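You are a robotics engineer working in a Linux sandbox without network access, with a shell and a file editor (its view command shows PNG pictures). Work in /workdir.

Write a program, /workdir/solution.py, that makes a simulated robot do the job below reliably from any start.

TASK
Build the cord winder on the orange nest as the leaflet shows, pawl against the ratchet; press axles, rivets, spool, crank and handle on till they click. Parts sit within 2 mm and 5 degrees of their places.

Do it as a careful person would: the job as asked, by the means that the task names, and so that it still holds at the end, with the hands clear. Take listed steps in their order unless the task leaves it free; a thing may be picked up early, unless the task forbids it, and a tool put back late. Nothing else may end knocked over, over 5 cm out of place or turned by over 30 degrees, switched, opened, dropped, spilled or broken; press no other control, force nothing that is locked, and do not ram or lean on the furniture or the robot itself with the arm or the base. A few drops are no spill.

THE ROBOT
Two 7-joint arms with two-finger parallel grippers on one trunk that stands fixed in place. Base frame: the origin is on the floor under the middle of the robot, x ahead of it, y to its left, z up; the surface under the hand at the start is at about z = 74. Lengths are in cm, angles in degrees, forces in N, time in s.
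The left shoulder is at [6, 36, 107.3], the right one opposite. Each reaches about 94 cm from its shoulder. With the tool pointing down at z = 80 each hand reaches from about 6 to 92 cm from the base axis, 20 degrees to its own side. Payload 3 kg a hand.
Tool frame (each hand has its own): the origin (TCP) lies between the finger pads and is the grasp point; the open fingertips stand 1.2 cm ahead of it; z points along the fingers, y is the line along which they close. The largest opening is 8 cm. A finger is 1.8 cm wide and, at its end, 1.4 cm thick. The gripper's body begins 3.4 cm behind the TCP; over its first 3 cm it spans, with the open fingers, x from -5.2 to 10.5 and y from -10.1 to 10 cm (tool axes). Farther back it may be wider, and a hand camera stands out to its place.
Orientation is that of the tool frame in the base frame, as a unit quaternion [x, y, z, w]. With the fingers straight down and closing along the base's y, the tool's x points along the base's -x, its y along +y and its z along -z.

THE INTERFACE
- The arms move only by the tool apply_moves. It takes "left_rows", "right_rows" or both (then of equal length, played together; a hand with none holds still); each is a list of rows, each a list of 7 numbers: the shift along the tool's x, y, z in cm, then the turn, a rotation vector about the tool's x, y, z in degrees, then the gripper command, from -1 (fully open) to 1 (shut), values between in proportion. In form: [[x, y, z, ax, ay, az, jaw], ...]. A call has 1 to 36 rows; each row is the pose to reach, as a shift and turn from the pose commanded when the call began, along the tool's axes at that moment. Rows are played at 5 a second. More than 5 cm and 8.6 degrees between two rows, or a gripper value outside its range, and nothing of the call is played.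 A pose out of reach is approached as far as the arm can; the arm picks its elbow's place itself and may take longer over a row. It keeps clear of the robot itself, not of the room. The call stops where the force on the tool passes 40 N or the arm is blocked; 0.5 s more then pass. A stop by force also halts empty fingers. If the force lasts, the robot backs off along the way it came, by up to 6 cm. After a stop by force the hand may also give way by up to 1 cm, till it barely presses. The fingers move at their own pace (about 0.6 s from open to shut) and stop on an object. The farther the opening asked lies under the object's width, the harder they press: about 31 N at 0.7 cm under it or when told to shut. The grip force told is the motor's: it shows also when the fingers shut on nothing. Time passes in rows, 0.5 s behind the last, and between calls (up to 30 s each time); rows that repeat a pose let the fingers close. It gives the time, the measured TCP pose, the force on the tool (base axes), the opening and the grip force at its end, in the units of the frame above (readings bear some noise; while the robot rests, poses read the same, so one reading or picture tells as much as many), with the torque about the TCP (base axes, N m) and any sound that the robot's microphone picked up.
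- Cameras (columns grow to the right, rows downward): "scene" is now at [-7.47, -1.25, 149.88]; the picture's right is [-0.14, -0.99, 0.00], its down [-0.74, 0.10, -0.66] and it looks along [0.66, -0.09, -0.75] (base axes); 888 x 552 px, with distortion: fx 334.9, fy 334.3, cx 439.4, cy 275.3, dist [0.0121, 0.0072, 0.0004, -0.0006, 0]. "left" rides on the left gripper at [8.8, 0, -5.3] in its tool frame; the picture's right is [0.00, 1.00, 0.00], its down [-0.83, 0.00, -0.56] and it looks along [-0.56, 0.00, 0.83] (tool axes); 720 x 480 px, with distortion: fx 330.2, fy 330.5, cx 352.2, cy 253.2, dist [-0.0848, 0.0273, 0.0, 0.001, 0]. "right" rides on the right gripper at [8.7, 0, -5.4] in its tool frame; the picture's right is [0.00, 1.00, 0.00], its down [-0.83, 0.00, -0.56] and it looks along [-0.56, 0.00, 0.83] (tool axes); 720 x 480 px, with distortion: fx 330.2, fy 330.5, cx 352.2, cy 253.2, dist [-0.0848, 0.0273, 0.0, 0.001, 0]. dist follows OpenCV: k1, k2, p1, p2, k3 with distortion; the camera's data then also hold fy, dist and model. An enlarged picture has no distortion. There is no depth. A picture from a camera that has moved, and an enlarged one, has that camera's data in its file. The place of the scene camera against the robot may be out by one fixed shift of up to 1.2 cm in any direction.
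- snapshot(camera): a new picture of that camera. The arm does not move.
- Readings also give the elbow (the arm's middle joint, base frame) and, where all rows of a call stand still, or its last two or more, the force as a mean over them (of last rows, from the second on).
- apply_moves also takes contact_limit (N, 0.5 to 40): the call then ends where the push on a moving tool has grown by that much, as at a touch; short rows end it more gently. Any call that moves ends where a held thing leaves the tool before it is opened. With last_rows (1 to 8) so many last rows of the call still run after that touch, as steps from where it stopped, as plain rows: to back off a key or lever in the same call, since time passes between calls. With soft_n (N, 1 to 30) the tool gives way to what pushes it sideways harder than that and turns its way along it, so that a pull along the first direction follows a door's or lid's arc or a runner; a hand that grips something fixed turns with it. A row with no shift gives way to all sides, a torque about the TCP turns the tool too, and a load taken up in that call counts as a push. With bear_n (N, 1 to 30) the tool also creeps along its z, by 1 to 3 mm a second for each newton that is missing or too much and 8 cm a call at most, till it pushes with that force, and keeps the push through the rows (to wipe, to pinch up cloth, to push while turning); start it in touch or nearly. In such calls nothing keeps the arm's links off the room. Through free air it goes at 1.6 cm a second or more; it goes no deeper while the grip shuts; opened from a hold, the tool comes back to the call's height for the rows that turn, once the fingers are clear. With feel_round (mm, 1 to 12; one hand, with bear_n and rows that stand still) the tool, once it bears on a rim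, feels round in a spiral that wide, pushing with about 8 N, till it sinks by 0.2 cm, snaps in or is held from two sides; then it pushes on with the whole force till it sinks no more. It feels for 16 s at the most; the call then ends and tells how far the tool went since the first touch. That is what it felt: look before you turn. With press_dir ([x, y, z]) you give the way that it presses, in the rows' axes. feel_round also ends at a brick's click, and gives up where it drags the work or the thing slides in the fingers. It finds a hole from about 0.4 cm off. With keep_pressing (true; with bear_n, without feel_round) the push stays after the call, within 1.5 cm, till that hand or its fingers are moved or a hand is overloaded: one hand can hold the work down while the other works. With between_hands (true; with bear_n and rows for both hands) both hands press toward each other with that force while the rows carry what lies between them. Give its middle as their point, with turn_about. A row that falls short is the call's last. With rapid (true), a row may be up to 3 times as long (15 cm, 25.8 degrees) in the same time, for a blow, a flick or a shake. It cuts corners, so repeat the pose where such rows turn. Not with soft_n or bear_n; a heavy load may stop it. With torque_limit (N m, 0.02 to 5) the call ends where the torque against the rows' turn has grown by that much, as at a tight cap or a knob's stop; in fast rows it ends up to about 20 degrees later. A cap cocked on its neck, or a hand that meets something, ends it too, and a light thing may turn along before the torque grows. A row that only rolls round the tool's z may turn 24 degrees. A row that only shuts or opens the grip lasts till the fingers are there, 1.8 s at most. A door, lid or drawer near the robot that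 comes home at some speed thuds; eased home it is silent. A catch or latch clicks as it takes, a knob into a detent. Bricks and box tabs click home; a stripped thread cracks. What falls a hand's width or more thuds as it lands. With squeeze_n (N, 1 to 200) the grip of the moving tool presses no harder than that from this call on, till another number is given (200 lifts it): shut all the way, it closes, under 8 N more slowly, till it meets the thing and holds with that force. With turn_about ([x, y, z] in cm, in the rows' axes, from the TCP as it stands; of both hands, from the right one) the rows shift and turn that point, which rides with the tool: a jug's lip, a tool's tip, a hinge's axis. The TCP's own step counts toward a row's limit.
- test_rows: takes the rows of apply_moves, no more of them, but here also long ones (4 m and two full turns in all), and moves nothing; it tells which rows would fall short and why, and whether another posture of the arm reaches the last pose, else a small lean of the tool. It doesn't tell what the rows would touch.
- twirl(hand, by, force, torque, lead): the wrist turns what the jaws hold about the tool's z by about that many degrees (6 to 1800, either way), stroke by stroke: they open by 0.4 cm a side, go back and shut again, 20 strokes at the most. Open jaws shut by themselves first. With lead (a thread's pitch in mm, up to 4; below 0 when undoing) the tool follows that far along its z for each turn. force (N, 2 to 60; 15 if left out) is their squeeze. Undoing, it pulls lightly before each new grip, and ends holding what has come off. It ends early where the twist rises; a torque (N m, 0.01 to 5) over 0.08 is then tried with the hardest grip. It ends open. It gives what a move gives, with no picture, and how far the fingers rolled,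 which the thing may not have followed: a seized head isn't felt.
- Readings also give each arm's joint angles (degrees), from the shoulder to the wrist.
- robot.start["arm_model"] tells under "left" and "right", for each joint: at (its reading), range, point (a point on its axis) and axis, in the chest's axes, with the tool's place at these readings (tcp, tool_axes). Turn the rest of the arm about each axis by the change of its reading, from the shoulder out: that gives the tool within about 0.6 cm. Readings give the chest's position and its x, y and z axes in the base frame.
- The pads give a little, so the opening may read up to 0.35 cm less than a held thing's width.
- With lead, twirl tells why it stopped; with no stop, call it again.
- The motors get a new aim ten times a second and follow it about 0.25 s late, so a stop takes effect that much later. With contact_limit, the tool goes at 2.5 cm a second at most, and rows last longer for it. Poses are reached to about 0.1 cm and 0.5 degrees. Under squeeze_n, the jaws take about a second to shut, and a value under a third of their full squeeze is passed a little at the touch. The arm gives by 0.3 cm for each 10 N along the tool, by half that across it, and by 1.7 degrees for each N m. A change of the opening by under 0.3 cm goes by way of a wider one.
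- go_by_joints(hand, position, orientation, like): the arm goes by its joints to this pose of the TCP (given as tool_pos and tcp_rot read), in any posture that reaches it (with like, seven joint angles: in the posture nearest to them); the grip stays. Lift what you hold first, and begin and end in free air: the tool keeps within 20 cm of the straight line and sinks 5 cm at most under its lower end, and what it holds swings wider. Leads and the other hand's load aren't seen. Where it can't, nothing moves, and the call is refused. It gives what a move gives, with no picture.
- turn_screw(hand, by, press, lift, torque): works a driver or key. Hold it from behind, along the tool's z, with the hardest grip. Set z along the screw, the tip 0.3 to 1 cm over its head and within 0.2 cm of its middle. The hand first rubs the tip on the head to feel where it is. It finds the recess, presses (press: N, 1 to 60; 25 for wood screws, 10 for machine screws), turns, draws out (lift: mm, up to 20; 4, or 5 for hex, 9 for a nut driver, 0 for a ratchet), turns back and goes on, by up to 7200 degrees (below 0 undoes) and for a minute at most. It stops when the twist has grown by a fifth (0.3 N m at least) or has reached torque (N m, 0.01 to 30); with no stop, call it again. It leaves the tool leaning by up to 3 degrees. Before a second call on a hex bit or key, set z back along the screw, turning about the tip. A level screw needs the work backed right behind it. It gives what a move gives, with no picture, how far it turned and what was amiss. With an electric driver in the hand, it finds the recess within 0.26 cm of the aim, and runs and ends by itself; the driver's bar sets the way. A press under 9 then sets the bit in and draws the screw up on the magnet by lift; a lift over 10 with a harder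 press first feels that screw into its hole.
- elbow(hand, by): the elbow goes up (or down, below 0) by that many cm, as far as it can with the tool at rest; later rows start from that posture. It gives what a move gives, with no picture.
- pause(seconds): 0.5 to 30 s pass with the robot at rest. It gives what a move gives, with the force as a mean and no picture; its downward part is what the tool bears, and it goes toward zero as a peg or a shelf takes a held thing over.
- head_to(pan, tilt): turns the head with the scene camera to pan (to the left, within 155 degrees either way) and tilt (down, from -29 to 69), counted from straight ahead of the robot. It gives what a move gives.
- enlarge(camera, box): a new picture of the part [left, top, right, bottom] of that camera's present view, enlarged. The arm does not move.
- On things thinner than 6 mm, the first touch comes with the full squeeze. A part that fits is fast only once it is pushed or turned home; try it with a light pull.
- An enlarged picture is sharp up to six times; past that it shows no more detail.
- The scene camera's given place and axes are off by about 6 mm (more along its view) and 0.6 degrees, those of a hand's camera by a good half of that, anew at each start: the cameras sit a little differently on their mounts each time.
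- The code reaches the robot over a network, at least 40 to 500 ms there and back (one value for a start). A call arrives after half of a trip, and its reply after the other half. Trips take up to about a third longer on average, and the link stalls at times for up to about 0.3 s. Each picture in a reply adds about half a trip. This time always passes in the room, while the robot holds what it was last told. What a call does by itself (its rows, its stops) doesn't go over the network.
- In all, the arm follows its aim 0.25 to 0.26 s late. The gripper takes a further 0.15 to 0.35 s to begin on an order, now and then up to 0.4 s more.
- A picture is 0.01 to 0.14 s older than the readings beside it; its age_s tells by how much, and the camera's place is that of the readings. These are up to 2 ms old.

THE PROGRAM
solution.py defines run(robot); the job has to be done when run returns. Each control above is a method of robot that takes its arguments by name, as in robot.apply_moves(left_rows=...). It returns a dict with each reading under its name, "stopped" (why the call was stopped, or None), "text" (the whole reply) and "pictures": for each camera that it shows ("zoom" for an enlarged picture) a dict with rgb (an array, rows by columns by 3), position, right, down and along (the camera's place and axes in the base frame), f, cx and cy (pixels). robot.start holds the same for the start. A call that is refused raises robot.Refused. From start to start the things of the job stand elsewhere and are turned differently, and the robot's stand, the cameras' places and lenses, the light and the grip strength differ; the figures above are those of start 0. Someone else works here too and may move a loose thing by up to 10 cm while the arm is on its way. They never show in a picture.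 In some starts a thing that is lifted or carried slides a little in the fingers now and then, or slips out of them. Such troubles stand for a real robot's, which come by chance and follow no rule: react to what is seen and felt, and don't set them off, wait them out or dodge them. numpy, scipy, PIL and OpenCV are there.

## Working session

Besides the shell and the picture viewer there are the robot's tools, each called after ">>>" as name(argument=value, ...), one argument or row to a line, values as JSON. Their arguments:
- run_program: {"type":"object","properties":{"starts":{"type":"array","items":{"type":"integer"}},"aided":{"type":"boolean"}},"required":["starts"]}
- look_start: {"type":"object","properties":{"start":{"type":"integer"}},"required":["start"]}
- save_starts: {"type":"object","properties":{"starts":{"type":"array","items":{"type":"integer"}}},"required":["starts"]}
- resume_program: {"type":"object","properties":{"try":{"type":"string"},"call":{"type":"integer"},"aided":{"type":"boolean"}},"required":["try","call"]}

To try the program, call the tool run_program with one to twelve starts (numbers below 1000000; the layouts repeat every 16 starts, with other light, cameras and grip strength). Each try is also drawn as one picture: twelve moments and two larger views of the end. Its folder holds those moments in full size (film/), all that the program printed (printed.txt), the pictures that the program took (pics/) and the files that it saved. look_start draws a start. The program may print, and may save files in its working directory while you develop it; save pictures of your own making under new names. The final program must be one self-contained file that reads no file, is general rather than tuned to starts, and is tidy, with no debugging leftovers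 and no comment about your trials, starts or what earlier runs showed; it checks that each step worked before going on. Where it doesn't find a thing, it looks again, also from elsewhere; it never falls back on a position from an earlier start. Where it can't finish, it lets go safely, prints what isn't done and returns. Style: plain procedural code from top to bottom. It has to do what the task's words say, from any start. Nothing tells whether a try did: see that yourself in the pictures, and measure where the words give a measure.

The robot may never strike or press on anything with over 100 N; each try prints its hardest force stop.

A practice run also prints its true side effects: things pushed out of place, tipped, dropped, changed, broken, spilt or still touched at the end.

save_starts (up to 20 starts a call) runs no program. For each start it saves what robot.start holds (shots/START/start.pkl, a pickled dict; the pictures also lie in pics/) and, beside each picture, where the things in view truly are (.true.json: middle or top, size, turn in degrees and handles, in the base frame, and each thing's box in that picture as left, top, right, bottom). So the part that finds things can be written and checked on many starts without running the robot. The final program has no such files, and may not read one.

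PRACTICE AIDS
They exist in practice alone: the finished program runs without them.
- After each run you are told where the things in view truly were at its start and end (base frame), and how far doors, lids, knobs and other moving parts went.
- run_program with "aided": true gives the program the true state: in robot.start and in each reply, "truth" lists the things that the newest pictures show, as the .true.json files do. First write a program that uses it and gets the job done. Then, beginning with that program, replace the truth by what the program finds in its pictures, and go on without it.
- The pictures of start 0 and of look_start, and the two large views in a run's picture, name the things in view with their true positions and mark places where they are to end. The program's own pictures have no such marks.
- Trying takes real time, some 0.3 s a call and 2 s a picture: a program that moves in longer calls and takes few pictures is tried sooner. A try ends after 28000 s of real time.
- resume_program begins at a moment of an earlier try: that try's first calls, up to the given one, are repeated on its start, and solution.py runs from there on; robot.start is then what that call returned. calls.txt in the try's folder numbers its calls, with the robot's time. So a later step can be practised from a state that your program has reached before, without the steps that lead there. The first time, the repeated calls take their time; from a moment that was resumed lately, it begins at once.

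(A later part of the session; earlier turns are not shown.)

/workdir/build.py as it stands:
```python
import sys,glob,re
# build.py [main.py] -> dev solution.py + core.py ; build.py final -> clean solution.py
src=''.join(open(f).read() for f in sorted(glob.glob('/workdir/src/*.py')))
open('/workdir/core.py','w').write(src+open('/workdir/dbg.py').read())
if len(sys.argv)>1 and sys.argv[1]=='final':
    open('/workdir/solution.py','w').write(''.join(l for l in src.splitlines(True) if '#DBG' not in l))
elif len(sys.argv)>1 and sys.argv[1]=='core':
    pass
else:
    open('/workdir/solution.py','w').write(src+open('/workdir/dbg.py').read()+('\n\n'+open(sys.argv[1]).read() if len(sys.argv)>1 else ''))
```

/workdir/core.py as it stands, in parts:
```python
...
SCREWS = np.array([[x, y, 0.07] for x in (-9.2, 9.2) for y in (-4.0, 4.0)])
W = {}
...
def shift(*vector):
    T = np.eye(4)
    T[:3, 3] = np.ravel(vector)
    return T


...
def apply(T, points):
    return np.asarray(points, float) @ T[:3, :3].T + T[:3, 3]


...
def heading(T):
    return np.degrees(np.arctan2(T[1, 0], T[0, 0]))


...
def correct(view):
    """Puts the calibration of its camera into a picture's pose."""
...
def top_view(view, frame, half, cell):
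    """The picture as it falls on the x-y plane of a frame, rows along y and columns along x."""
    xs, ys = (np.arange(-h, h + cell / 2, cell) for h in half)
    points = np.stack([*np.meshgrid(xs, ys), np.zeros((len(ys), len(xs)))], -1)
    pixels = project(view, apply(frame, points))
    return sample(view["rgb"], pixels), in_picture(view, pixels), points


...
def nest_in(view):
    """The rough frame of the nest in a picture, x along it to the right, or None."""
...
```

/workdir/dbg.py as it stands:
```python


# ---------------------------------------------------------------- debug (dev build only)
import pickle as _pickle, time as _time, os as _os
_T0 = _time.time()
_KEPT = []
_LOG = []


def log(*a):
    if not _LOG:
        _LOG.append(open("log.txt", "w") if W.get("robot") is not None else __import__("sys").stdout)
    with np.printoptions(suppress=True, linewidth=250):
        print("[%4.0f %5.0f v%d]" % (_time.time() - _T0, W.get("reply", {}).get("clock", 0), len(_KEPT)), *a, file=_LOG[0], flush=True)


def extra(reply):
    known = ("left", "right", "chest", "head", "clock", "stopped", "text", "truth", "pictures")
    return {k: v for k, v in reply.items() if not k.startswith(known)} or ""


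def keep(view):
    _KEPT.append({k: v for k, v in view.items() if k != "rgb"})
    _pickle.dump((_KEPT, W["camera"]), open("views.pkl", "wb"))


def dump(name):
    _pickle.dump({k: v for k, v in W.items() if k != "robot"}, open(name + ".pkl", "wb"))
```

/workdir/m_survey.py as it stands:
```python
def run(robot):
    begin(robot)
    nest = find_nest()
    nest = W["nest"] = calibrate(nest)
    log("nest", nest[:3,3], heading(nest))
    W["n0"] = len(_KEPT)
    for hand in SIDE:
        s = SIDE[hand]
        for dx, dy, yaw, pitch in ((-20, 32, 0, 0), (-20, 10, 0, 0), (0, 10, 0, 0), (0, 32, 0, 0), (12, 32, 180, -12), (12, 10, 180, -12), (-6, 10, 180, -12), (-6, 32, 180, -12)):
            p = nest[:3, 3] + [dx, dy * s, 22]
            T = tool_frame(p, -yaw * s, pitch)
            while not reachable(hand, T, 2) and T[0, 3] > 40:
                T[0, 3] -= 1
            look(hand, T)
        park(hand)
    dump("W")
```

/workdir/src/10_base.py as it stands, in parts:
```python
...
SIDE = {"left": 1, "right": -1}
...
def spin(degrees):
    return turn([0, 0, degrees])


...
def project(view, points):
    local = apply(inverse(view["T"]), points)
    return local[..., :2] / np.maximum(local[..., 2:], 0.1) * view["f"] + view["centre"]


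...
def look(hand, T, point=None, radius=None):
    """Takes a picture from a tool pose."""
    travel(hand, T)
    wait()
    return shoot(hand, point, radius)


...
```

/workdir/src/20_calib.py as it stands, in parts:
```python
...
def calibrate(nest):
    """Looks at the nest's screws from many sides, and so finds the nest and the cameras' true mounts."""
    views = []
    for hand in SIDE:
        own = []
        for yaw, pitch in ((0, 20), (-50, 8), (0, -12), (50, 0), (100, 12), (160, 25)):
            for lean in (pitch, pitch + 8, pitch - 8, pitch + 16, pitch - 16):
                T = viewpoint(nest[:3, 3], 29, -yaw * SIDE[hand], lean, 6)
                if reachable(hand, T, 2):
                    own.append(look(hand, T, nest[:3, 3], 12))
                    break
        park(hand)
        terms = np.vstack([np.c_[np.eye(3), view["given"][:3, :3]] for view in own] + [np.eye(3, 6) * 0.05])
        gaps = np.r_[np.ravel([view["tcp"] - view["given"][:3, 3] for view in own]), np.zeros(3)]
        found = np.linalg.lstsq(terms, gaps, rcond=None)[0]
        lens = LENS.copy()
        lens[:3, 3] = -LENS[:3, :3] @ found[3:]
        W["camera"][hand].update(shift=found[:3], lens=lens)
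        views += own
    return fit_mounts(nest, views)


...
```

View /workdir/pics/a.png

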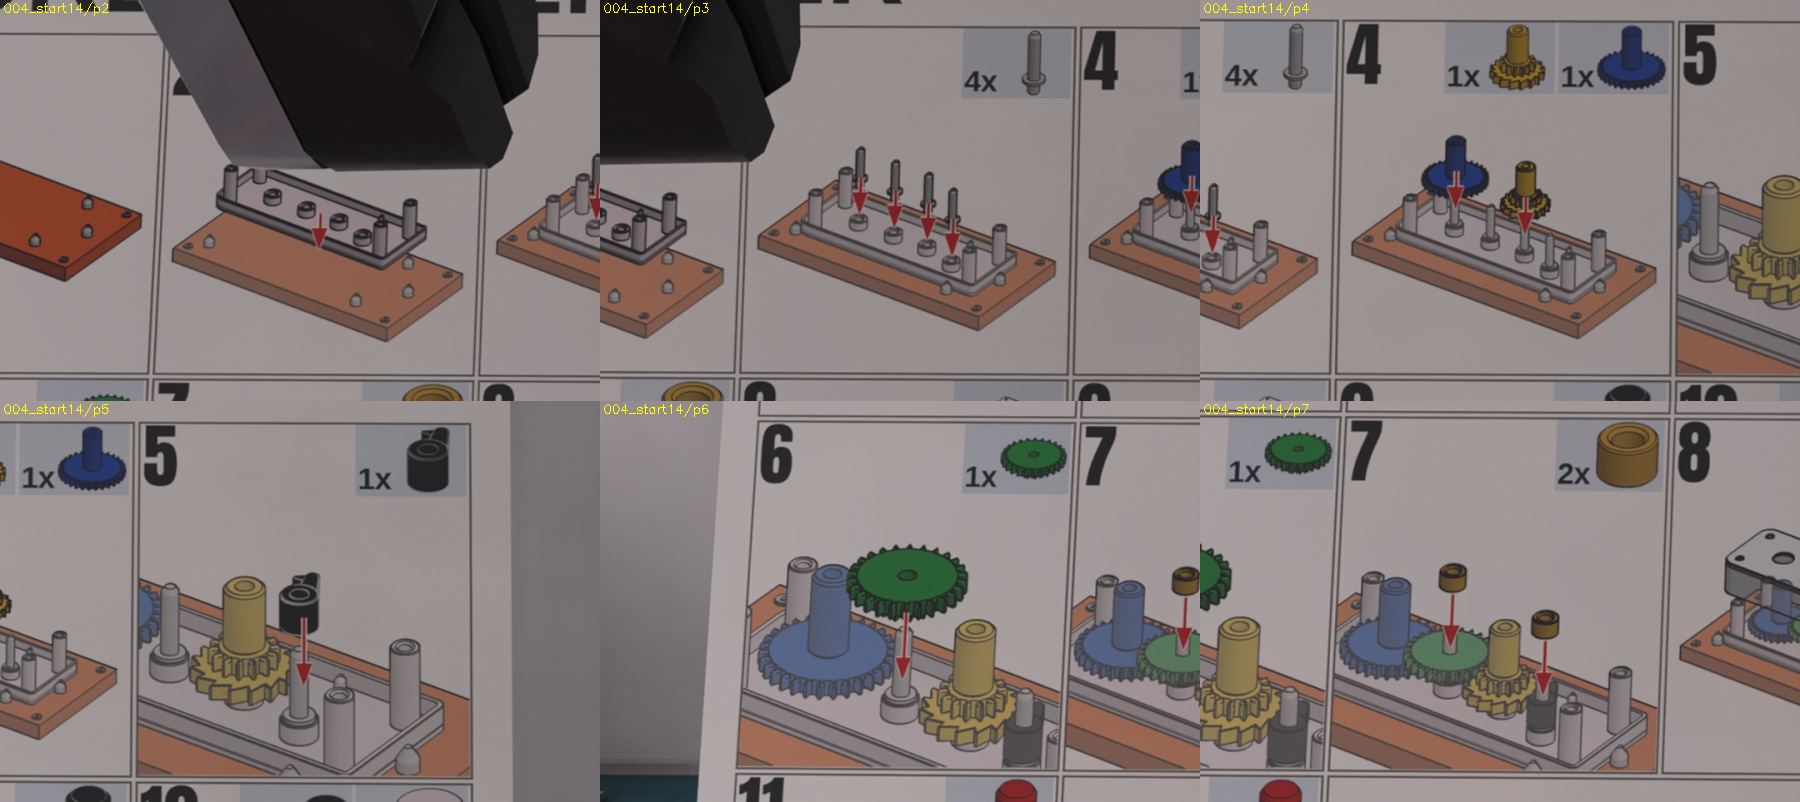

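View /workdir/pics/b.png

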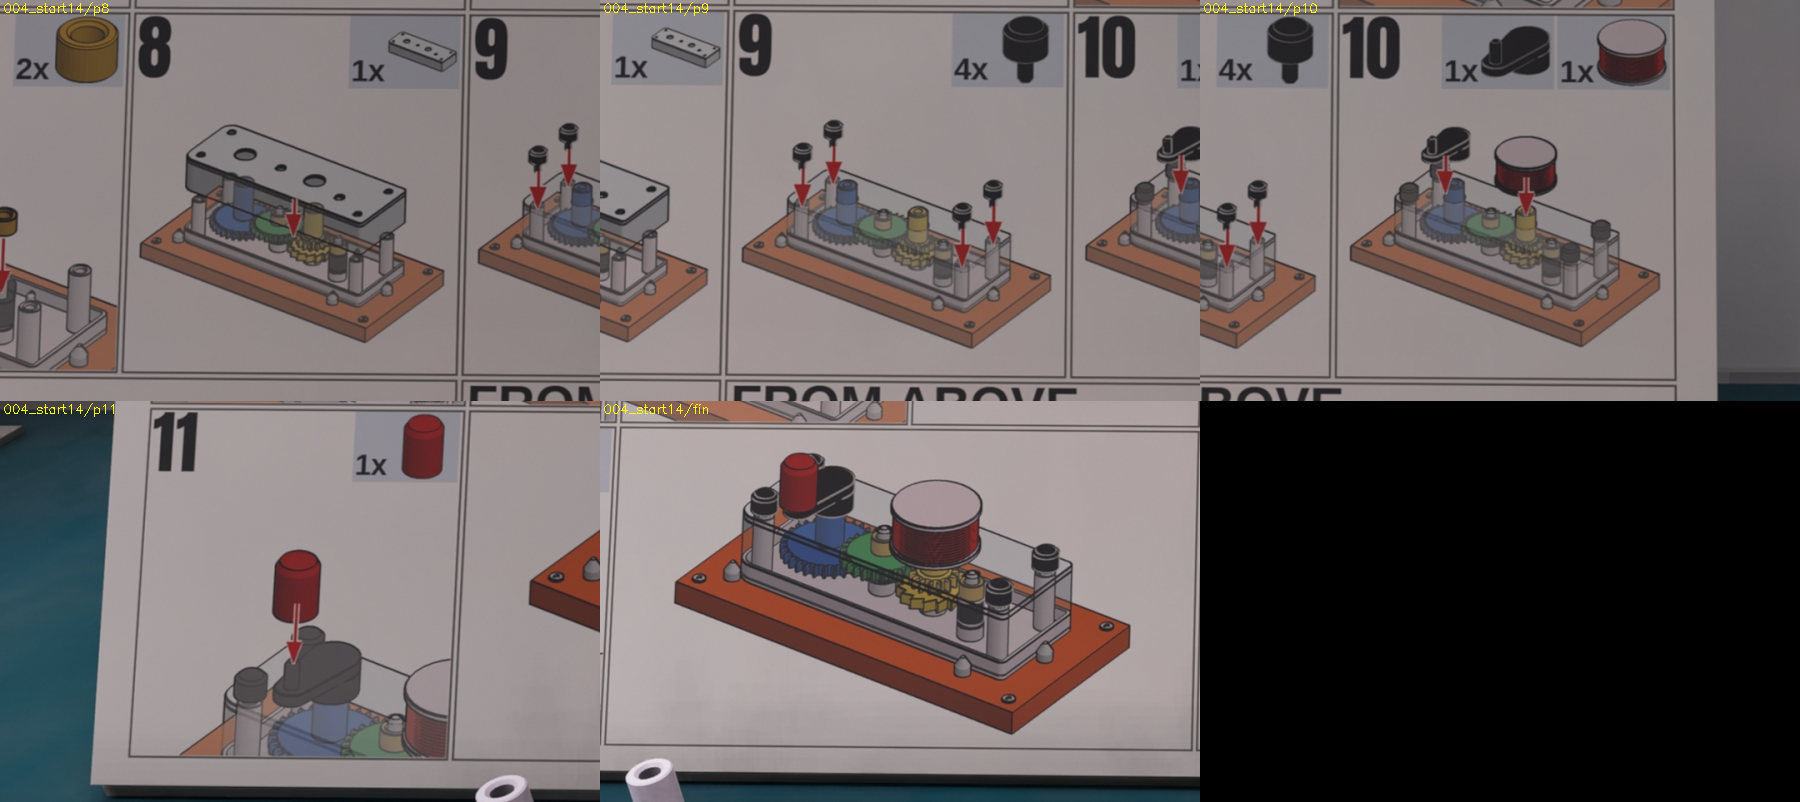

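View /workdir/pics/c.png

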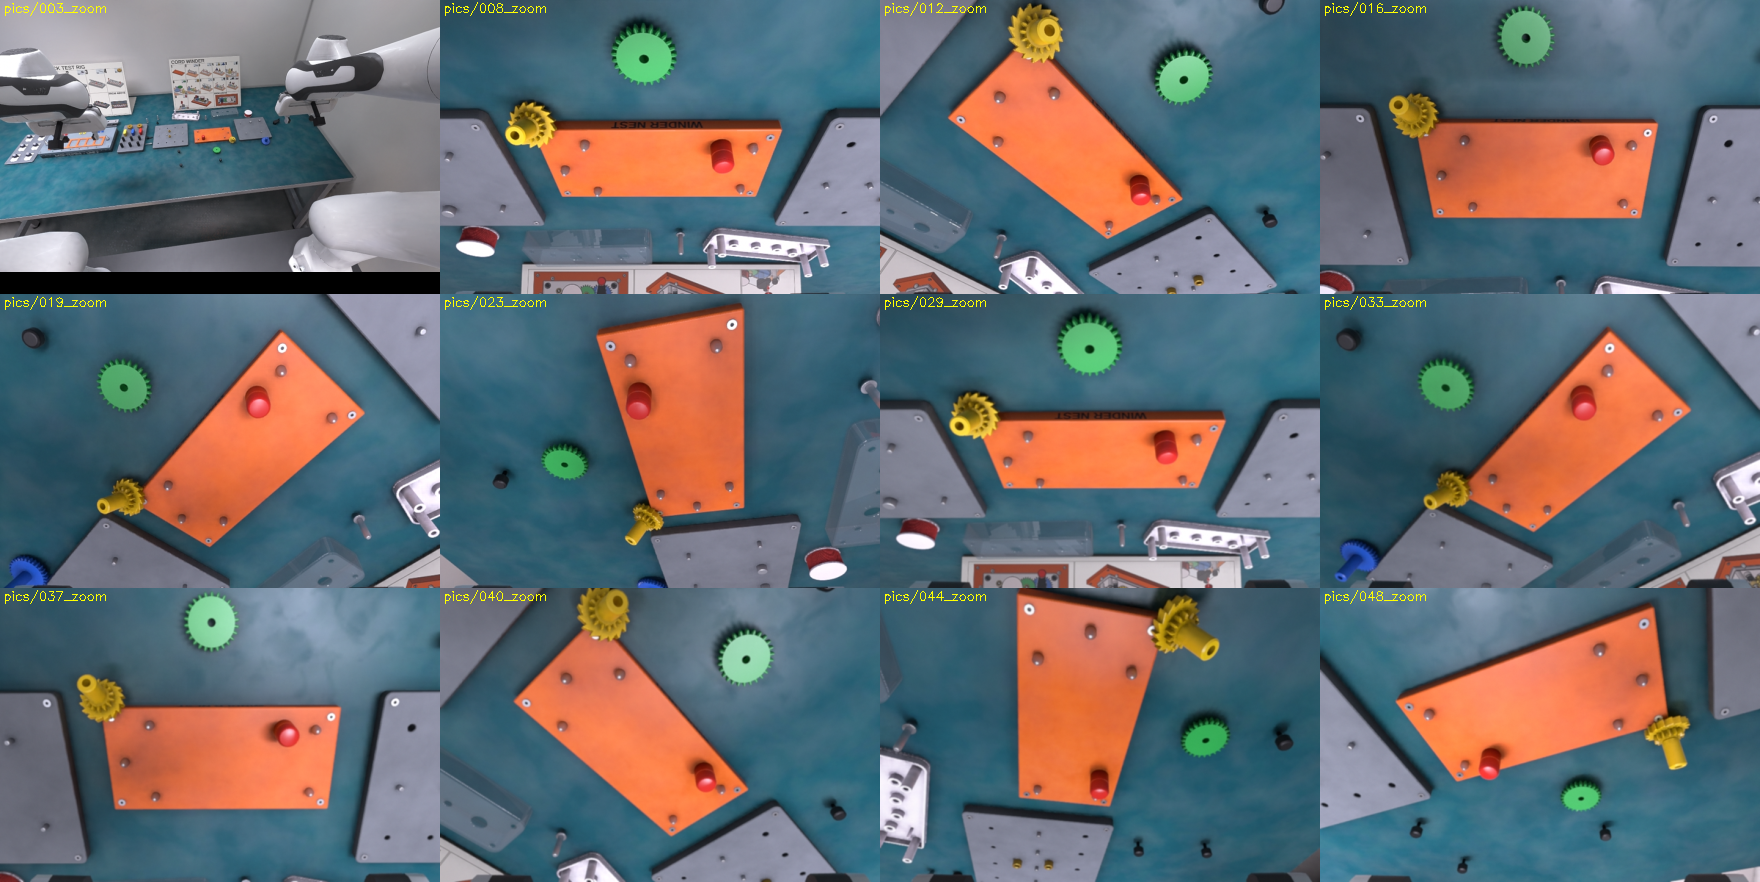

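```bash
cd /workdir; cat > dev.py <<'EOF'
import pickle,glob,os,json,time
import core
from core import *
np.set_printoptions(suppress=True,linewidth=170,precision=3)
def rundir(n,s=None):
    return sorted(glob.glob(f'/workdir/runs/{int(n):03d}_start'+('*' if s is None else str(s))))[0]
def load(n,s=None,name='W'):
    d=rundir(n,s)
    V,cam=pickle.load(open(d+'/views.pkl','rb'))
    W.clear()
    if os.path.exists(f'{d}/{name}.pkl'): W.update(pickle.load(open(f'{d}/{name}.pkl','rb')))
    W['camera']=cam
    fs=sorted(glob.glob(d+'/pics/*zoom.png'),key=lambda f:int(os.path.basename(f).split('_')[0]))[-len(V):]
    for v,f in zip(V,fs):
        v['file']=f; correct(v)
    return Lazy(V)
class Lazy(list):
    def __getitem__(s,i):
        r=list.__getitem__(s,i)
        for v in (r if isinstance(r,list) else [r]):
            if 'rgb' not in v: v['rgb']=cv2.imread(v['file'])[...,::-1].copy()
        return r
def truth(s):
    th={}
    for c in ['scene','left','right']:
        for t in json.load(open(f'/workdir/shots/{s%16}/pics/000_{c}.true.json'))['things']: th[(t['name'],tuple(t['centre']))]=t
    return list(th.values())
def show(ims,nc=3,w=480,name='a'):
    ims=[cv2.resize(np.ascontiguousarray(i),(w,int(i.shape[0]*w/i.shape[1])),interpolation=cv2.INTER_AREA if i.shape[1]>w else cv2.INTER_CUBIC) for i in ims]
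    ims=[np.dstack([i]*3) if i.ndim==2 else i for i in ims]
    h=max(i.shape[0] for i in ims); ims=[np.pad(i,((0,h-i.shape[0]),(0,0),(0,0))) for i in ims]
    while len(ims)%nc: ims.append(ims[0]*0)
    cv2.imwrite(f'/workdir/pics/{name}.png',np.vstack([np.hstack(ims[i:i+nc]) for i in range(0,len(ims),nc)])[...,::-1])
EOF
cat > t.py <<'EOF'
from dev import *
V=load(11,4); W['table']=74.
nest=nest_in(V[0]); print(nest[:3,3],heading(nest))
ims=[]
for v in V[1:]:
    for k in range(4):
        p=apply(nest,SCREWS[k]); cell=0.025;reach=2
        rgb, seen, points = top_view(v, shift(p), (reach + 0.5, reach + 0.5), cell)
        radius = np.hypot(*np.meshgrid(np.arange(-20, 21) * cell, np.arange(-20, 21) * cell))
        washer = np.clip((0.3 - radius) / 0.04 + 0.5, 0, 1) - 0.8 * np.clip((0.11 - radius) / 0.04 + 0.5, 0, 1)
        match = cv2.matchTemplate(rgb[..., 2].astype(np.float32), washer.astype(np.float32), cv2.TM_CCOEFF_NORMED)
        im=rgb.copy(); cv2.putText(im,'%.2f'%match.max(),(5,20),0,0.7,(255,255,0),2); ims.append(im)
show(ims,12,140)
EOF
python3 t.py
```

```text
[66.6 -8.3 75.2] -90.0
```

View /workdir/pics/a.png

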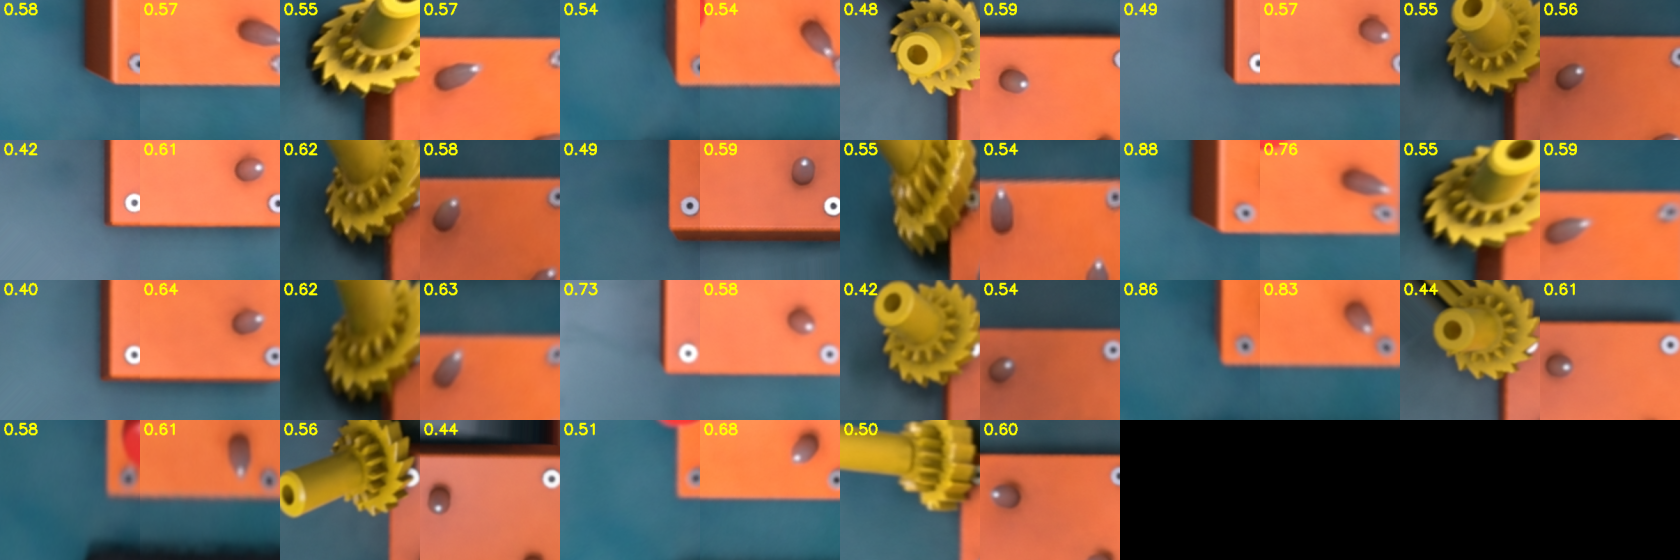

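```bash
cd /workdir; python3 - <<'EOF'
s=open('src/20_calib.py').read()
s=s.replace('''                    own.append(look(hand, T, nest[:3, 3], 12))
                    break
''','''                    own.append(look(hand, T, nest[:3, 3], 12))
                    guesses += [guess for guess in [nest_in(own[-1])] if guess is not None]
                    nest = shift(np.median([guess[:3, 3] for guess in guesses], 0)) \\
                        @ spin(np.median([heading(guess) for guess in guesses]))
                    break
''').replace('''    views = []
    for hand in SIDE:
        own = []''','''    views, guesses = [], [nest]
    for hand in SIDE:
        own = []''')
open('src/20_calib.py','w').write(s)
EOF
python3 build.py m_survey.py
```

```text
(no output)
```

>>> run_program(
  starts=[4,8,9,10,11,12,13,14,15],
  aided=true,
)

```text
start 4: the program ran to its end; ended at 148 s after 91 calls; force stops 0; side effects: none; picture: runs/012_start4/film.png
truly, at the start (base frame, cm): white gear case middle [86.9, 5.6, 75.7], turned 78.0 degrees; clear gear cover middle [85.9, -17.6, 75.3], turned -88.0 degrees; blue drive gear middle [60.3, -35.6, 76.4], turned -70.0 degrees; green idler gear middle [57.8, -9.2, 74.6], turned 165.0 degrees; yellow ratchet gear middle [62.8, -18.2, 76.5], turned 16.0 degrees; long black pawl middle [71.5, 25.4, 74.7], turned 167.0 degrees; brass spacer middle [69.9, 14.5, 75.6], turned -23.0 degrees; brass spacer middle [74.0, 14.8, 75.6], turned -134.0 degrees; steel axle middle [84.4, 27.8, 75.7], turned -120.0 degrees; steel axle middle [67.0, 25.3, 74.4], turned -179.0 degrees; steel axle middle [83.0, -5.9, 75.7], turned -142.0 degrees; steel axle middle [86.4, 22.0, 75.7], turned -74.0 degrees; black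 push rivet middle [82.9, 22.1, 74.9], turned 13.0 degrees; black push rivet middle [58.9, 9.7, 74.9], turned -129.0 degrees; black push rivet middle [50.3, 8.6, 74.9], turned -72.0 degrees; black push rivet middle [51.0, -10.2, 74.9], turned -171.0 degrees
truly, at the end (base frame, cm): white gear case middle [86.9, 5.6, 75.7], turned 78.0 degrees; clear gear cover middle [85.9, -17.6, 75.3], turned -88.0 degrees; blue drive gear middle [60.3, -35.6, 76.4], turned -70.0 degrees; green idler gear middle [57.8, -9.2, 74.6], turned 165.0 degrees; yellow ratchet gear middle [62.8, -18.2, 76.5], turned 16.0 degrees; long black pawl middle [71.5, 25.4, 74.7], turned 167.0 degrees; brass spacer middle [69.9, 14.5, 75.6], turned -23.0 degrees; brass spacer middle [74.0, 14.8, 75.6], turned -134.0 degrees; steel axle middle [84.4, 27.8, 75.7], turned -120.0 degrees; steel axle middle [67.0, 25.3, 74.4], turned -179.0 degrees; steel axle middle [83.0, -5.9, 75.7], turned -142.0 degrees; steel axle middle [86.4, 22.0, 75.7], turned -74.0 degrees; black push rivet middle [82.9, 22.1, 74.9], turned 13.0 degrees; black push rivet middle [58.9, 9.7, 74.9], turned -129.0 degrees; black push rivet middle [50.3, 8.6, 74.9], turned -72.0 degrees; black push rivet middle [51.0, -10.2, 74.9], turned -171.0 degrees

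start 8: the program ran to its end; ended at 129 s after 94 calls; force stops 0; side effects: none; picture: runs/012_start8/film.png
truly, at the start (base frame, cm): white gear case middle [81.0, 6.5, 75.7], turned -90.0 degrees; clear gear cover middle [80.9, -13.3, 75.3], turned -97.0 degrees; blue drive gear middle [61.3, -5.5, 77.0], turned -45.0 degrees; green idler gear middle [85.4, -39.7, 74.6], turned -20.0 degrees; yellow ratchet gear middle [73.4, -11.6, 75.8], turned 4.0 degrees; long black pawl middle [69.0, 16.8, 75.9], turned -56.0 degrees; brass spacer middle [82.1, 26.7, 74.4], turned -179.0 degrees; brass spacer middle [57.0, 7.4, 74.4], turned -120.0 degrees; steel axle middle [51.5, 7.2, 75.7], turned -155.0 degrees; steel axle middle [64.4, -15.3, 74.8], turned -134.0 degrees; steel axle middle [86.6, 22.4, 75.7], turned 109.0 degrees; steel axle middle [50.5, -12.4, 75.7], turned -142.0 degrees; black push rivet middle [69.8, 7.2, 74.9], turned 12.0 degrees; black push rivet middle [76.3, 23.7, 74.9], turned -39.0 degrees; black push rivet middle [50.2, 1.7, 74.9], turned -25.0 degrees; black push rivet middle [60.0, 29.5, 74.9], turned 53.0 degrees
truly, at the end (base frame, cm): white gear case middle [81.0, 6.5, 75.7], turned -90.0 degrees; clear gear cover middle [80.9, -13.3, 75.3], turned -97.0 degrees; blue drive gear middle [61.3, -5.5, 77.0], turned -45.0 degrees; green idler gear middle [85.4, -39.7, 74.6], turned -20.0 degrees; yellow ratchet gear middle [73.4, -11.6, 75.8], turned 4.0 degrees; long black pawl middle [69.0, 16.8, 75.9], turned -56.0 degrees; brass spacer middle [82.1, 26.7, 74.4], turned -179.0 degrees; brass spacer middle [57.0, 7.4, 74.4], turned -120.0 degrees; steel axle middle [51.5, 7.2, 75.7], turned -155.0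 degrees; steel axle middle [64.4, -15.3, 74.8], turned -134.0 degrees; steel axle middle [86.6, 22.4, 75.7], turned 109.0 degrees; steel axle middle [50.5, -12.4, 75.7], turned -142.0 degrees; black push rivet middle [69.8, 7.2, 74.9], turned 12.0 degrees; black push rivet middle [76.3, 23.7, 74.9], turned -39.0 degrees; black push rivet middle [50.2, 1.7, 74.9], turned -25.0 degrees; black push rivet middle [60.0, 29.5, 74.9], turned 53.0 degrees

start 9: the program ran to its end; ended at 125 s after 91 calls; force stops 0; side effects: none; picture: runs/012_start9/film.png
truly, at the start (base frame, cm): white gear case middle [81.0, 1.5, 75.7], turned -90.0 degrees; clear gear cover middle [80.2, -16.2, 75.3], turned -88.0 degrees; blue drive gear middle [68.3, -22.3, 77.0], turned -88.0 degrees; green idler gear middle [53.1, -23.1, 74.6], turned -80.0 degrees; yellow ratchet gear middle [64.9, -4.0, 77.0], turned 78.0 degrees; long black pawl middle [67.9, 13.1, 75.9], turned 170.0 degrees; brass spacer middle [69.9, -10.2, 74.4], turned -130.0 degrees; brass spacer middle [73.9, -5.2, 74.4], turned -148.0 degrees; steel axle middle [77.3, 14.8, 75.7], turned 91.0 degrees; steel axle middle [43.0, 6.7, 75.7], turned 41.0 degrees; steel axle middle [67.4, 3.2, 74.4], turned 0.0 degrees; steel axle middle [73.8, -8.4, 75.7], turned 128.0 degrees; black push rivet middle [55.6, 27.4, 74.9], turned 152.0 degrees; black push rivet middle [52.1, 12.4, 74.9], turned 114.0 degrees; black push rivet middle [61.0, 2.2, 74.9], turned -166.0 degrees; black push rivet middle [79.8, 18.1, 74.9], turned -100.0 degrees
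truly, at the end (base frame, cm): white gear case middle [81.0, 1.5, 75.7], turned -90.0 degrees; clear gear cover middle [80.2, -16.2, 75.3], turned -88.0 degrees; blue drive gear middle [68.3, -22.3, 77.0], turned -88.0 degrees; green idler gear middle [53.1, -23.1, 74.6], turned -80.0 degrees; yellow ratchet gear middle [64.9, -4.0, 77.0], turned 78.0 degrees; long black pawl middle [67.9, 13.1, 75.9], turned 170.0 degrees; brass spacer middle [69.9, -10.2, 74.4], turned -130.0 degrees; brass spacer middle [73.9, -5.2, 74.4], turned -148.0 degrees; steel axle middle [77.3, 14.8, 75.7], turned 91.0 degrees; steel axle middle [43.0, 6.7, 75.7], turned 41.0 degrees; steel axle middle [67.4, 3.2, 74.4], turned 0.0 degrees; steel axle middle [73.8, -8.4, 75.7], turned 128.0 degrees; black push rivet middle [55.6, 27.4, 74.9], turned 152.0 degrees; black push rivet middle [52.1, 12.4, 74.9], turned 114.0 degrees; black push rivet middle [61.0, 2.2, 74.9], turned -166.0 degrees; black push rivet middle [79.8, 18.1, 74.9], turned -100.0 degrees

start 10: the program ran to its end; ended at 163 s after 95 calls; force stops 0; side effects: none; picture: runs/012_start10/film.png
truly, at the start (base frame, cm): white gear case middle [80.9, 12.0, 75.7], turned -90.0 degrees; clear gear cover middle [79.8, -12.4, 75.3], turned 81.0 degrees; blue drive gear middle [69.4, -33.0, 75.8], turned 54.0 degrees; green idler gear middle [69.7, 7.7, 75.3], turned -80.0 degrees; yellow ratchet gear middle [64.5, -3.6, 77.0], turned -31.0 degrees; long black pawl middle [49.0, 15.9, 74.7], turned 169.0 degrees; brass spacer middle [63.1, 4.1, 75.6], turned 136.0 degrees; brass spacer middle [74.2, 7.7, 74.4], turned 117.0 degrees; steel axle middle [53.9, 8.9, 75.7], turned -173.0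 degrees; steel axle middle [75.3, 35.5, 75.7], turned 60.0 degrees; steel axle middle [51.4, -0.2, 75.7], turned -152.0 degrees; steel axle middle [63.0, 14.1, 75.7], turned -150.0 degrees; black push rivet middle [55.6, 18.7, 74.9], turned 69.0 degrees; black push rivet middle [76.3, 18.1, 74.6], turned 94.0 degrees; black push rivet middle [56.2, -2.6, 74.9], turned -2.0 degrees; black push rivet middle [76.4, 28.3, 74.9], turned -162.0 degrees
truly, at the end (base frame, cm): white gear case middle [80.9, 12.0, 75.7], turned -90.0 degrees; clear gear cover middle [79.8, -12.4, 75.3], turned 81.0 degrees; blue drive gear middle [69.4, -33.0, 75.8], turned 54.0 degrees; green idler gear middle [69.7, 7.7, 75.3], turned -80.0 degrees; yellow ratchet gear middle [64.5, -3.6, 77.0], turned -31.0 degrees; long black pawl middle [49.0, 15.9, 74.7], turned 169.0 degrees; brass spacer middle [63.1, 4.1, 75.6], turned 136.0 degrees; brass spacer middle [74.2, 7.7, 74.4], turned 117.0 degrees; steel axle middle [53.9, 8.9, 75.7], turned -173.0 degrees; steel axle middle [75.3, 35.5, 75.7], turned 60.0 degrees; steel axle middle [51.4, -0.2, 75.7], turned -152.0 degrees; steel axle middle [63.0, 14.1, 75.7], turned -150.0 degrees; black push rivet middle [55.6, 18.7, 74.9], turned 69.0 degrees; black push rivet middle [76.3, 18.1, 74.6], turned 94.0 degrees; black push rivet middle [56.2, -2.6, 74.9], turned -2.0 degrees; black push rivet middle [76.4, 28.3, 74.9], turned -162.0 degrees

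start 11: the program ran to its end; ended at 119 s after 91 calls; force stops 0; side effects: none; picture: runs/012_start11/film.png
truly, at the start (base frame, cm): white gear case middle [85.6, -0.4, 75.7], turned -75.0 degrees; clear gear cover middle [85.0, -18.9, 75.3], turned -101.0 degrees; blue drive gear middle [67.2, -45.2, 75.8], turned -163.0 degrees; green idler gear middle [66.4, -29.3, 75.8], turned -161.0 degrees; yellow ratchet gear middle [73.2, -33.7, 77.0], turned 36.0 degrees; long black pawl middle [84.1, 25.3, 74.7], turned 49.0 degrees; brass spacer middle [88.4, 15.3, 74.4], turned -68.0 degrees; brass spacer middle [56.4, 18.2, 74.4], turned 24.0 degrees; steel axle middle [76.3, -5.0, 74.4], turned -69.0 degrees; steel axle middle [53.5, -1.7, 75.7], turned 127.0 degrees; steel axle middle [61.8, -1.2, 74.4], turned 109.0 degrees; steel axle middle [53.9, 22.2, 75.7], turned -41.0 degrees; black push rivet middle [70.2, 25.5, 74.9], turned 128.0 degrees; black push rivet middle [61.6, -6.9, 74.9], turned 118.0 degrees; black push rivet middle [72.9, -19.9, 74.9], turned -78.0 degrees; black push rivet middle [59.2, 9.9, 74.9], turned 179.0 degrees
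truly, at the end (base frame, cm): white gear case middle [85.6, -0.4, 75.7], turned -75.0 degrees; clear gear cover middle [85.0, -18.9, 75.3], turned -101.0 degrees; blue drive gear middle [67.2, -45.2, 75.8], turned -163.0 degrees; green idler gear middle [66.4, -29.3, 75.8], turned -161.0 degrees; yellow ratchet gear middle [73.2, -33.7, 77.0], turned 36.0 degrees; long black pawl middle [84.1, 25.3, 74.7], turned 49.0 degrees; brass spacer middle [88.4, 15.3, 74.4], turned -68.0 degrees; brass spacer middle [56.4, 18.2, 74.4], turned 24.0 degrees; steel axle middle [76.3, -5.0, 74.4], turned -69.0 degrees; steel axle middle [53.5, -1.7, 75.7], turned 127.0 degrees; steel axle middle [61.8, -1.2, 74.4], turned 109.0 degrees; steel axle middle [53.9, 22.2, 75.7], turned -41.0 degrees; black push rivet middle [70.2, 25.5, 74.9], turned 128.0 degrees; black push rivet middle [61.6, -6.9, 74.9], turned 118.0 degrees; black push rivet middle [72.9, -19.9, 74.9], turned -78.0 degrees; black push rivet middle [59.2, 9.9, 74.9], turned 179.0 degrees

start 12: the program ran to its end; ended at 169 s after 95 calls; force stops 0; side effects: none; picture: runs/012_start12/film.png
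truly, at the start (base frame, cm): white gear case middle [75.9, 13.5, 75.7], turned -83.0 degrees; clear gear cover middle [76.4, -6.5, 75.3], turned -73.0 degrees; blue drive gear middle [77.3, -25.9, 75.8], turned -39.0 degrees; green idler gear middle [58.8, -2.8, 75.8], turned 106.0 degrees; yellow ratchet gear middle [51.3, -14.2, 76.4], turned -26.0 degrees; long black pawl middle [64.1, 21.1, 75.9], turned 138.0 degrees; brass spacer middle [41.3, 30.9, 74.4], turned -119.0 degrees; brass spacer middle [54.1, 13.6, 74.4], turned 83.0 degrees; steel axle middle [76.2, 25.8, 75.7], turned -37.0 degrees; steel axle middle [67.5, -0.8, 75.7], turned -142.0 degrees; steel axle middle [49.6, 1.4, 75.7], turned -12.0 degrees; steel axle middle [64.4, 3.7, 75.7], turned -171.0 degrees; black push rivet middle [85.5, 26.2, 74.9], turned 126.0 degrees; black push rivet middle [39.7, 23.6, 74.9], turned 68.0 degrees; black push rivet middle [69.2, 8.9, 74.9], turned 36.0 degrees; black push rivet middle [41.3, 17.7, 74.9], turned -146.0 degrees
truly, at the end (base frame, cm): white gear case middle [75.9, 13.5, 75.7], turned -83.0 degrees; clear gear cover middle [76.4, -6.5, 75.3], turned -73.0 degrees; blue drive gear middle [77.3, -25.9, 75.8], turned -39.0 degrees; green idler gear middle [58.8, -2.8, 75.8], turned 106.0 degrees; yellow ratchet gear middle [51.3, -14.2, 76.4], turned -26.0 degrees; long black pawl middle [64.1, 21.1, 75.9], turned 138.0 degrees; brass spacer middle [54.1, 13.6, 74.4], turned 83.0 degrees; steel axle middle [76.2, 25.8, 75.7], turned -37.0 degrees; steel axle middle [67.5, -0.8, 75.7], turned -142.0 degrees; steel axle middle [49.6, 1.4, 75.7], turned -12.0 degrees; steel axle middle [64.4, 3.7, 75.7], turned -171.0 degrees; black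 push rivet middle [85.5, 26.2, 74.9], turned 126.0 degrees; black push rivet middle [39.7, 23.6, 74.9], turned 68.0 degrees; black push rivet middle [69.2, 8.9, 74.9], turned 36.0 degrees; black push rivet middle [41.3, 17.7, 74.9], turned -146.0 degrees; spool of red cord middle [67.0, -31.3, 76.0], turned -2.0 degrees

start 13: the program ran to its end; ended at 148 s after 88 calls; force stops 0; side effects: none; picture: runs/012_start13/film.png
truly, at the start (base frame, cm): white gear case middle [84.9, 15.7, 75.7], turned 78.0 degrees; clear gear cover middle [87.5, -13.9, 75.3], turned -86.0 degrees; blue drive gear middle [59.5, -1.9, 75.8], turned 1.0 degrees; green idler gear middle [67.9, -8.3, 75.8], turned 20.0 degrees; yellow ratchet gear middle [76.1, -41.6, 75.8], turned 65.0 degrees; long black pawl middle [50.8, 12.8, 74.7], turned -38.0 degrees; brass spacer middle [74.3, 23.6, 75.6], turned 164.0 degrees; brass spacer middle [73.0, 28.5, 74.6], turned 0.0 degrees; steel axle middle [60.9, 18.7, 75.7], turned 48.0 degrees; steel axle middle [76.4, -7.5, 75.7], turned 101.0 degrees; steel axle middle [80.5, -4.7, 75.7], turned 149.0 degrees; steel axle middle [67.0, 31.7, 75.7], turned -130.0 degrees; black push rivet middle [80.6, -8.1, 74.9], turned -54.0 degrees; black push rivet middle [55.5, 32.5, 74.9], turned 80.0 degrees; black push rivet middle [58.8, -16.4, 74.9], turned 123.0 degrees; black push rivet middle [70.5, 9.1, 74.9], turned 97.0 degrees
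truly, at the end (base frame, cm): white gear case middle [84.9, 15.7, 75.7], turned 78.0 degrees; clear gear cover middle [87.5, -13.9, 75.3], turned -86.0 degrees; blue drive gear middle [59.5, -1.9, 75.8], turned 1.0 degrees; green idler gear middle [67.9, -8.3, 75.8], turned 20.0 degrees; yellow ratchet gear middle [76.1, -41.6, 75.8], turned 65.0 degrees; long black pawl middle [50.8, 12.8, 74.7], turned -38.0 degrees; brass spacer middle [74.3, 23.6, 75.6], turned 164.0 degrees; brass spacer middle [73.0, 28.5, 74.6], turned 0.0 degrees; steel axle middle [60.9, 18.7, 75.7], turned 48.0 degrees; steel axle middle [76.4, -7.5, 75.7], turned 101.0 degrees; steel axle middle [80.5, -4.7, 75.7], turned 149.0 degrees; steel axle middle [67.0, 31.7, 75.7], turned -130.0 degrees; black push rivet middle [80.6, -8.1, 74.9], turned -54.0 degrees; black push rivet middle [55.5, 32.5, 74.9], turned 80.0 degrees; black push rivet middle [58.8, -16.4, 74.9], turned 123.0 degrees; black push rivet middle [70.5, 9.1, 74.9], turned 97.0 degrees

start 14: the program ran to its end; ended at 159 s after 95 calls; force stops 0; side effects: none; picture: runs/012_start14/film.png
truly, at the start (base frame, cm): white gear case middle [77.1, 10.6, 75.7], turned -90.0 degrees; clear gear cover middle [76.0, -13.0, 75.3], turned -100.0 degrees; blue drive gear middle [58.2, 4.4, 77.0], turned 139.0 degrees; green idler gear middle [63.8, 19.4, 75.8], turned -151.0 degrees; yellow ratchet gear middle [49.6, -2.9, 75.8], turned -169.0 degrees; long black pawl middle [56.6, 24.4, 75.9], turned -158.0 degrees; brass spacer middle [59.8, 28.7, 75.6], turned -146.0 degrees; brass spacer middle [51.3, 11.9, 74.4], turned 95.0 degrees; steel axle middle [73.3, 33.0, 75.7], turned -101.0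 degrees; steel axle middle [72.4, 21.8, 74.4], turned 69.0 degrees; steel axle middle [39.6, 3.9, 75.7], turned -154.0 degrees; steel axle middle [66.3, 12.5, 75.7], turned -45.0 degrees; black push rivet middle [60.9, 13.2, 74.9], turned 87.0 degrees; black push rivet middle [52.5, 6.8, 74.9], turned 11.0 degrees; black push rivet middle [66.7, 36.4, 74.9], turned -16.0 degrees; black push rivet middle [70.3, 10.3, 74.9], turned -146.0 degrees
truly, at the end (base frame, cm): white gear case middle [77.1, 10.6, 75.7], turned -90.0 degrees; clear gear cover middle [76.0, -13.0, 75.3], turned -100.0 degrees; blue drive gear middle [58.2, 4.4, 77.0], turned 139.0 degrees; green idler gear middle [63.8, 19.4, 75.8], turned -151.0 degrees; yellow ratchet gear middle [49.6, -2.9, 75.8], turned -169.0 degrees; long black pawl middle [56.6, 24.4, 75.9], turned -158.0 degrees; brass spacer middle [59.8, 28.7, 75.6], turned -146.0 degrees; brass spacer middle [51.3, 11.9, 74.4], turned 95.0 degrees; steel axle middle [73.3, 33.0, 75.7], turned -101.0 degrees; steel axle middle [72.4, 21.8, 74.4], turned 69.0 degrees; steel axle middle [39.6, 3.9, 75.7], turned -154.0 degrees; steel axle middle [66.3, 12.5, 75.7], turned -45.0 degrees; black push rivet middle [60.9, 13.2, 74.9], turned 87.0 degrees; black push rivet middle [52.5, 6.8, 74.9], turned 11.0 degrees; black push rivet middle [66.7, 36.4, 74.9], turned -16.0 degrees; black push rivet middle [70.3, 10.3, 74.9], turned -146.0 degrees

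start 15: the program ran to its end; ended at 127 s after 95 calls; force stops 0; side effects: none; picture: runs/012_start15/film.png
truly, at the start (base frame, cm): white gear case middle [74.1, 15.8, 75.7], turned 87.0 degrees; clear gear cover middle [76.0, -8.5, 75.3], turned -90.0 degrees; blue drive gear middle [72.0, -32.6, 75.8], turned -180.0 degrees; green idler gear middle [73.2, -25.8, 74.6], turned 65.0 degrees; yellow ratchet gear middle [59.2, -17.6, 77.0], turned 87.0 degrees; long black pawl middle [62.7, 22.6, 75.9], turned 55.0 degrees; brass spacer middle [53.6, 10.4, 74.6], turned 90.0 degrees; brass spacer middle [74.7, 34.2, 74.4], turned -35.0 degrees; steel axle middle [85.3, 25.5, 75.7], turned 53.0 degrees; steel axle middle [49.3, 8.0, 75.7], turned 110.0 degrees; steel axle middle [58.0, 13.8, 75.7], turned 105.0 degrees; steel axle middle [73.6, 30.6, 75.7], turned 46.0 degrees; black push rivet middle [44.0, 34.9, 74.9], turned -57.0 degrees; black push rivet middle [45.7, 8.9, 74.9], turned 179.0 degrees; black push rivet middle [41.9, 13.4, 74.9], turned -178.0 degrees; black push rivet middle [41.5, -10.4, 74.9], turned 5.0 degrees
truly, at the end (base frame, cm): white gear case middle [74.1, 15.8, 75.7], turned 87.0 degrees; clear gear cover middle [76.0, -8.5, 75.3], turned -90.0 degrees; blue drive gear middle [72.0, -32.6, 75.8], turned -180.0 degrees; green idler gear middle [73.2, -25.8, 74.6], turned 65.0 degrees; yellow ratchet gear middle [59.2, -17.6, 77.0], turned 87.0 degrees; long black pawl middle [62.7, 22.6, 75.9], turned 55.0 degrees; brass spacer middle [53.6, 10.4, 74.6], turned 90.0 degrees; brass spacer middle [74.7, 34.2, 74.4], turned -35.0 degrees; steel axle middle [85.3, 25.5, 75.7], turned 53.0 degrees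; steel axle middle [49.3, 8.0, 75.7], turned 110.0 degrees; steel axle middle [58.0, 13.8, 75.7], turned 105.0 degrees; steel axle middle [73.6, 30.6, 75.7], turned 46.0 degrees; black push rivet middle [44.0, 34.9, 74.9], turned -57.0 degrees; black push rivet middle [45.7, 8.9, 74.9], turned 179.0 degrees; black push rivet middle [41.9, 13.4, 74.9], turned -178.0 degrees; black push rivet middle [41.5, -10.4, 74.9], turned 5.0 degrees
```

```bash
cd /workdir; cat >> dev.py <<'EOF'
def survey_data(s):
    s%=16
    V=load(11 if s in (0,1,2,3,5,6,7) else 12,s)
    return V[W['n0']:]
EOF
cat > t.py <<'EOF'
from dev import *
import sys
ims=[]
for s in map(int,sys.argv[1:]):
    V=survey_data(s); n=W['nest']
    fr=shift(n[0,3],n[1,3],75.2)@spin(-90)
    best=None
    for v in V:
        rgb,seen,pts=top_view(v,fr,(48,30),0.1)
        P=apply(fr,pts); px=project(v,P)
        d=P-v['T'][:3,3]; sc=np.hypot(d[...,0],d[...,1])
        sc[~seen|(px[...,1]>335)]=1e3
        if best is None: best=sc; out=rgb
        else: m=sc<best; out[m]=rgb[m]; best=np.minimum(sc,best)
    out=out[::-1].copy(); cv2.putText(out,str(s)+' %.1f %.1f'%tuple(n[:2,3]),(5,25),0,0.8,(255,255,0),2); ims.append(out)
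show(ims,2,961)
EOF
python3 t.py 0 1 2 3 4 5
```

```text
(no output)
```

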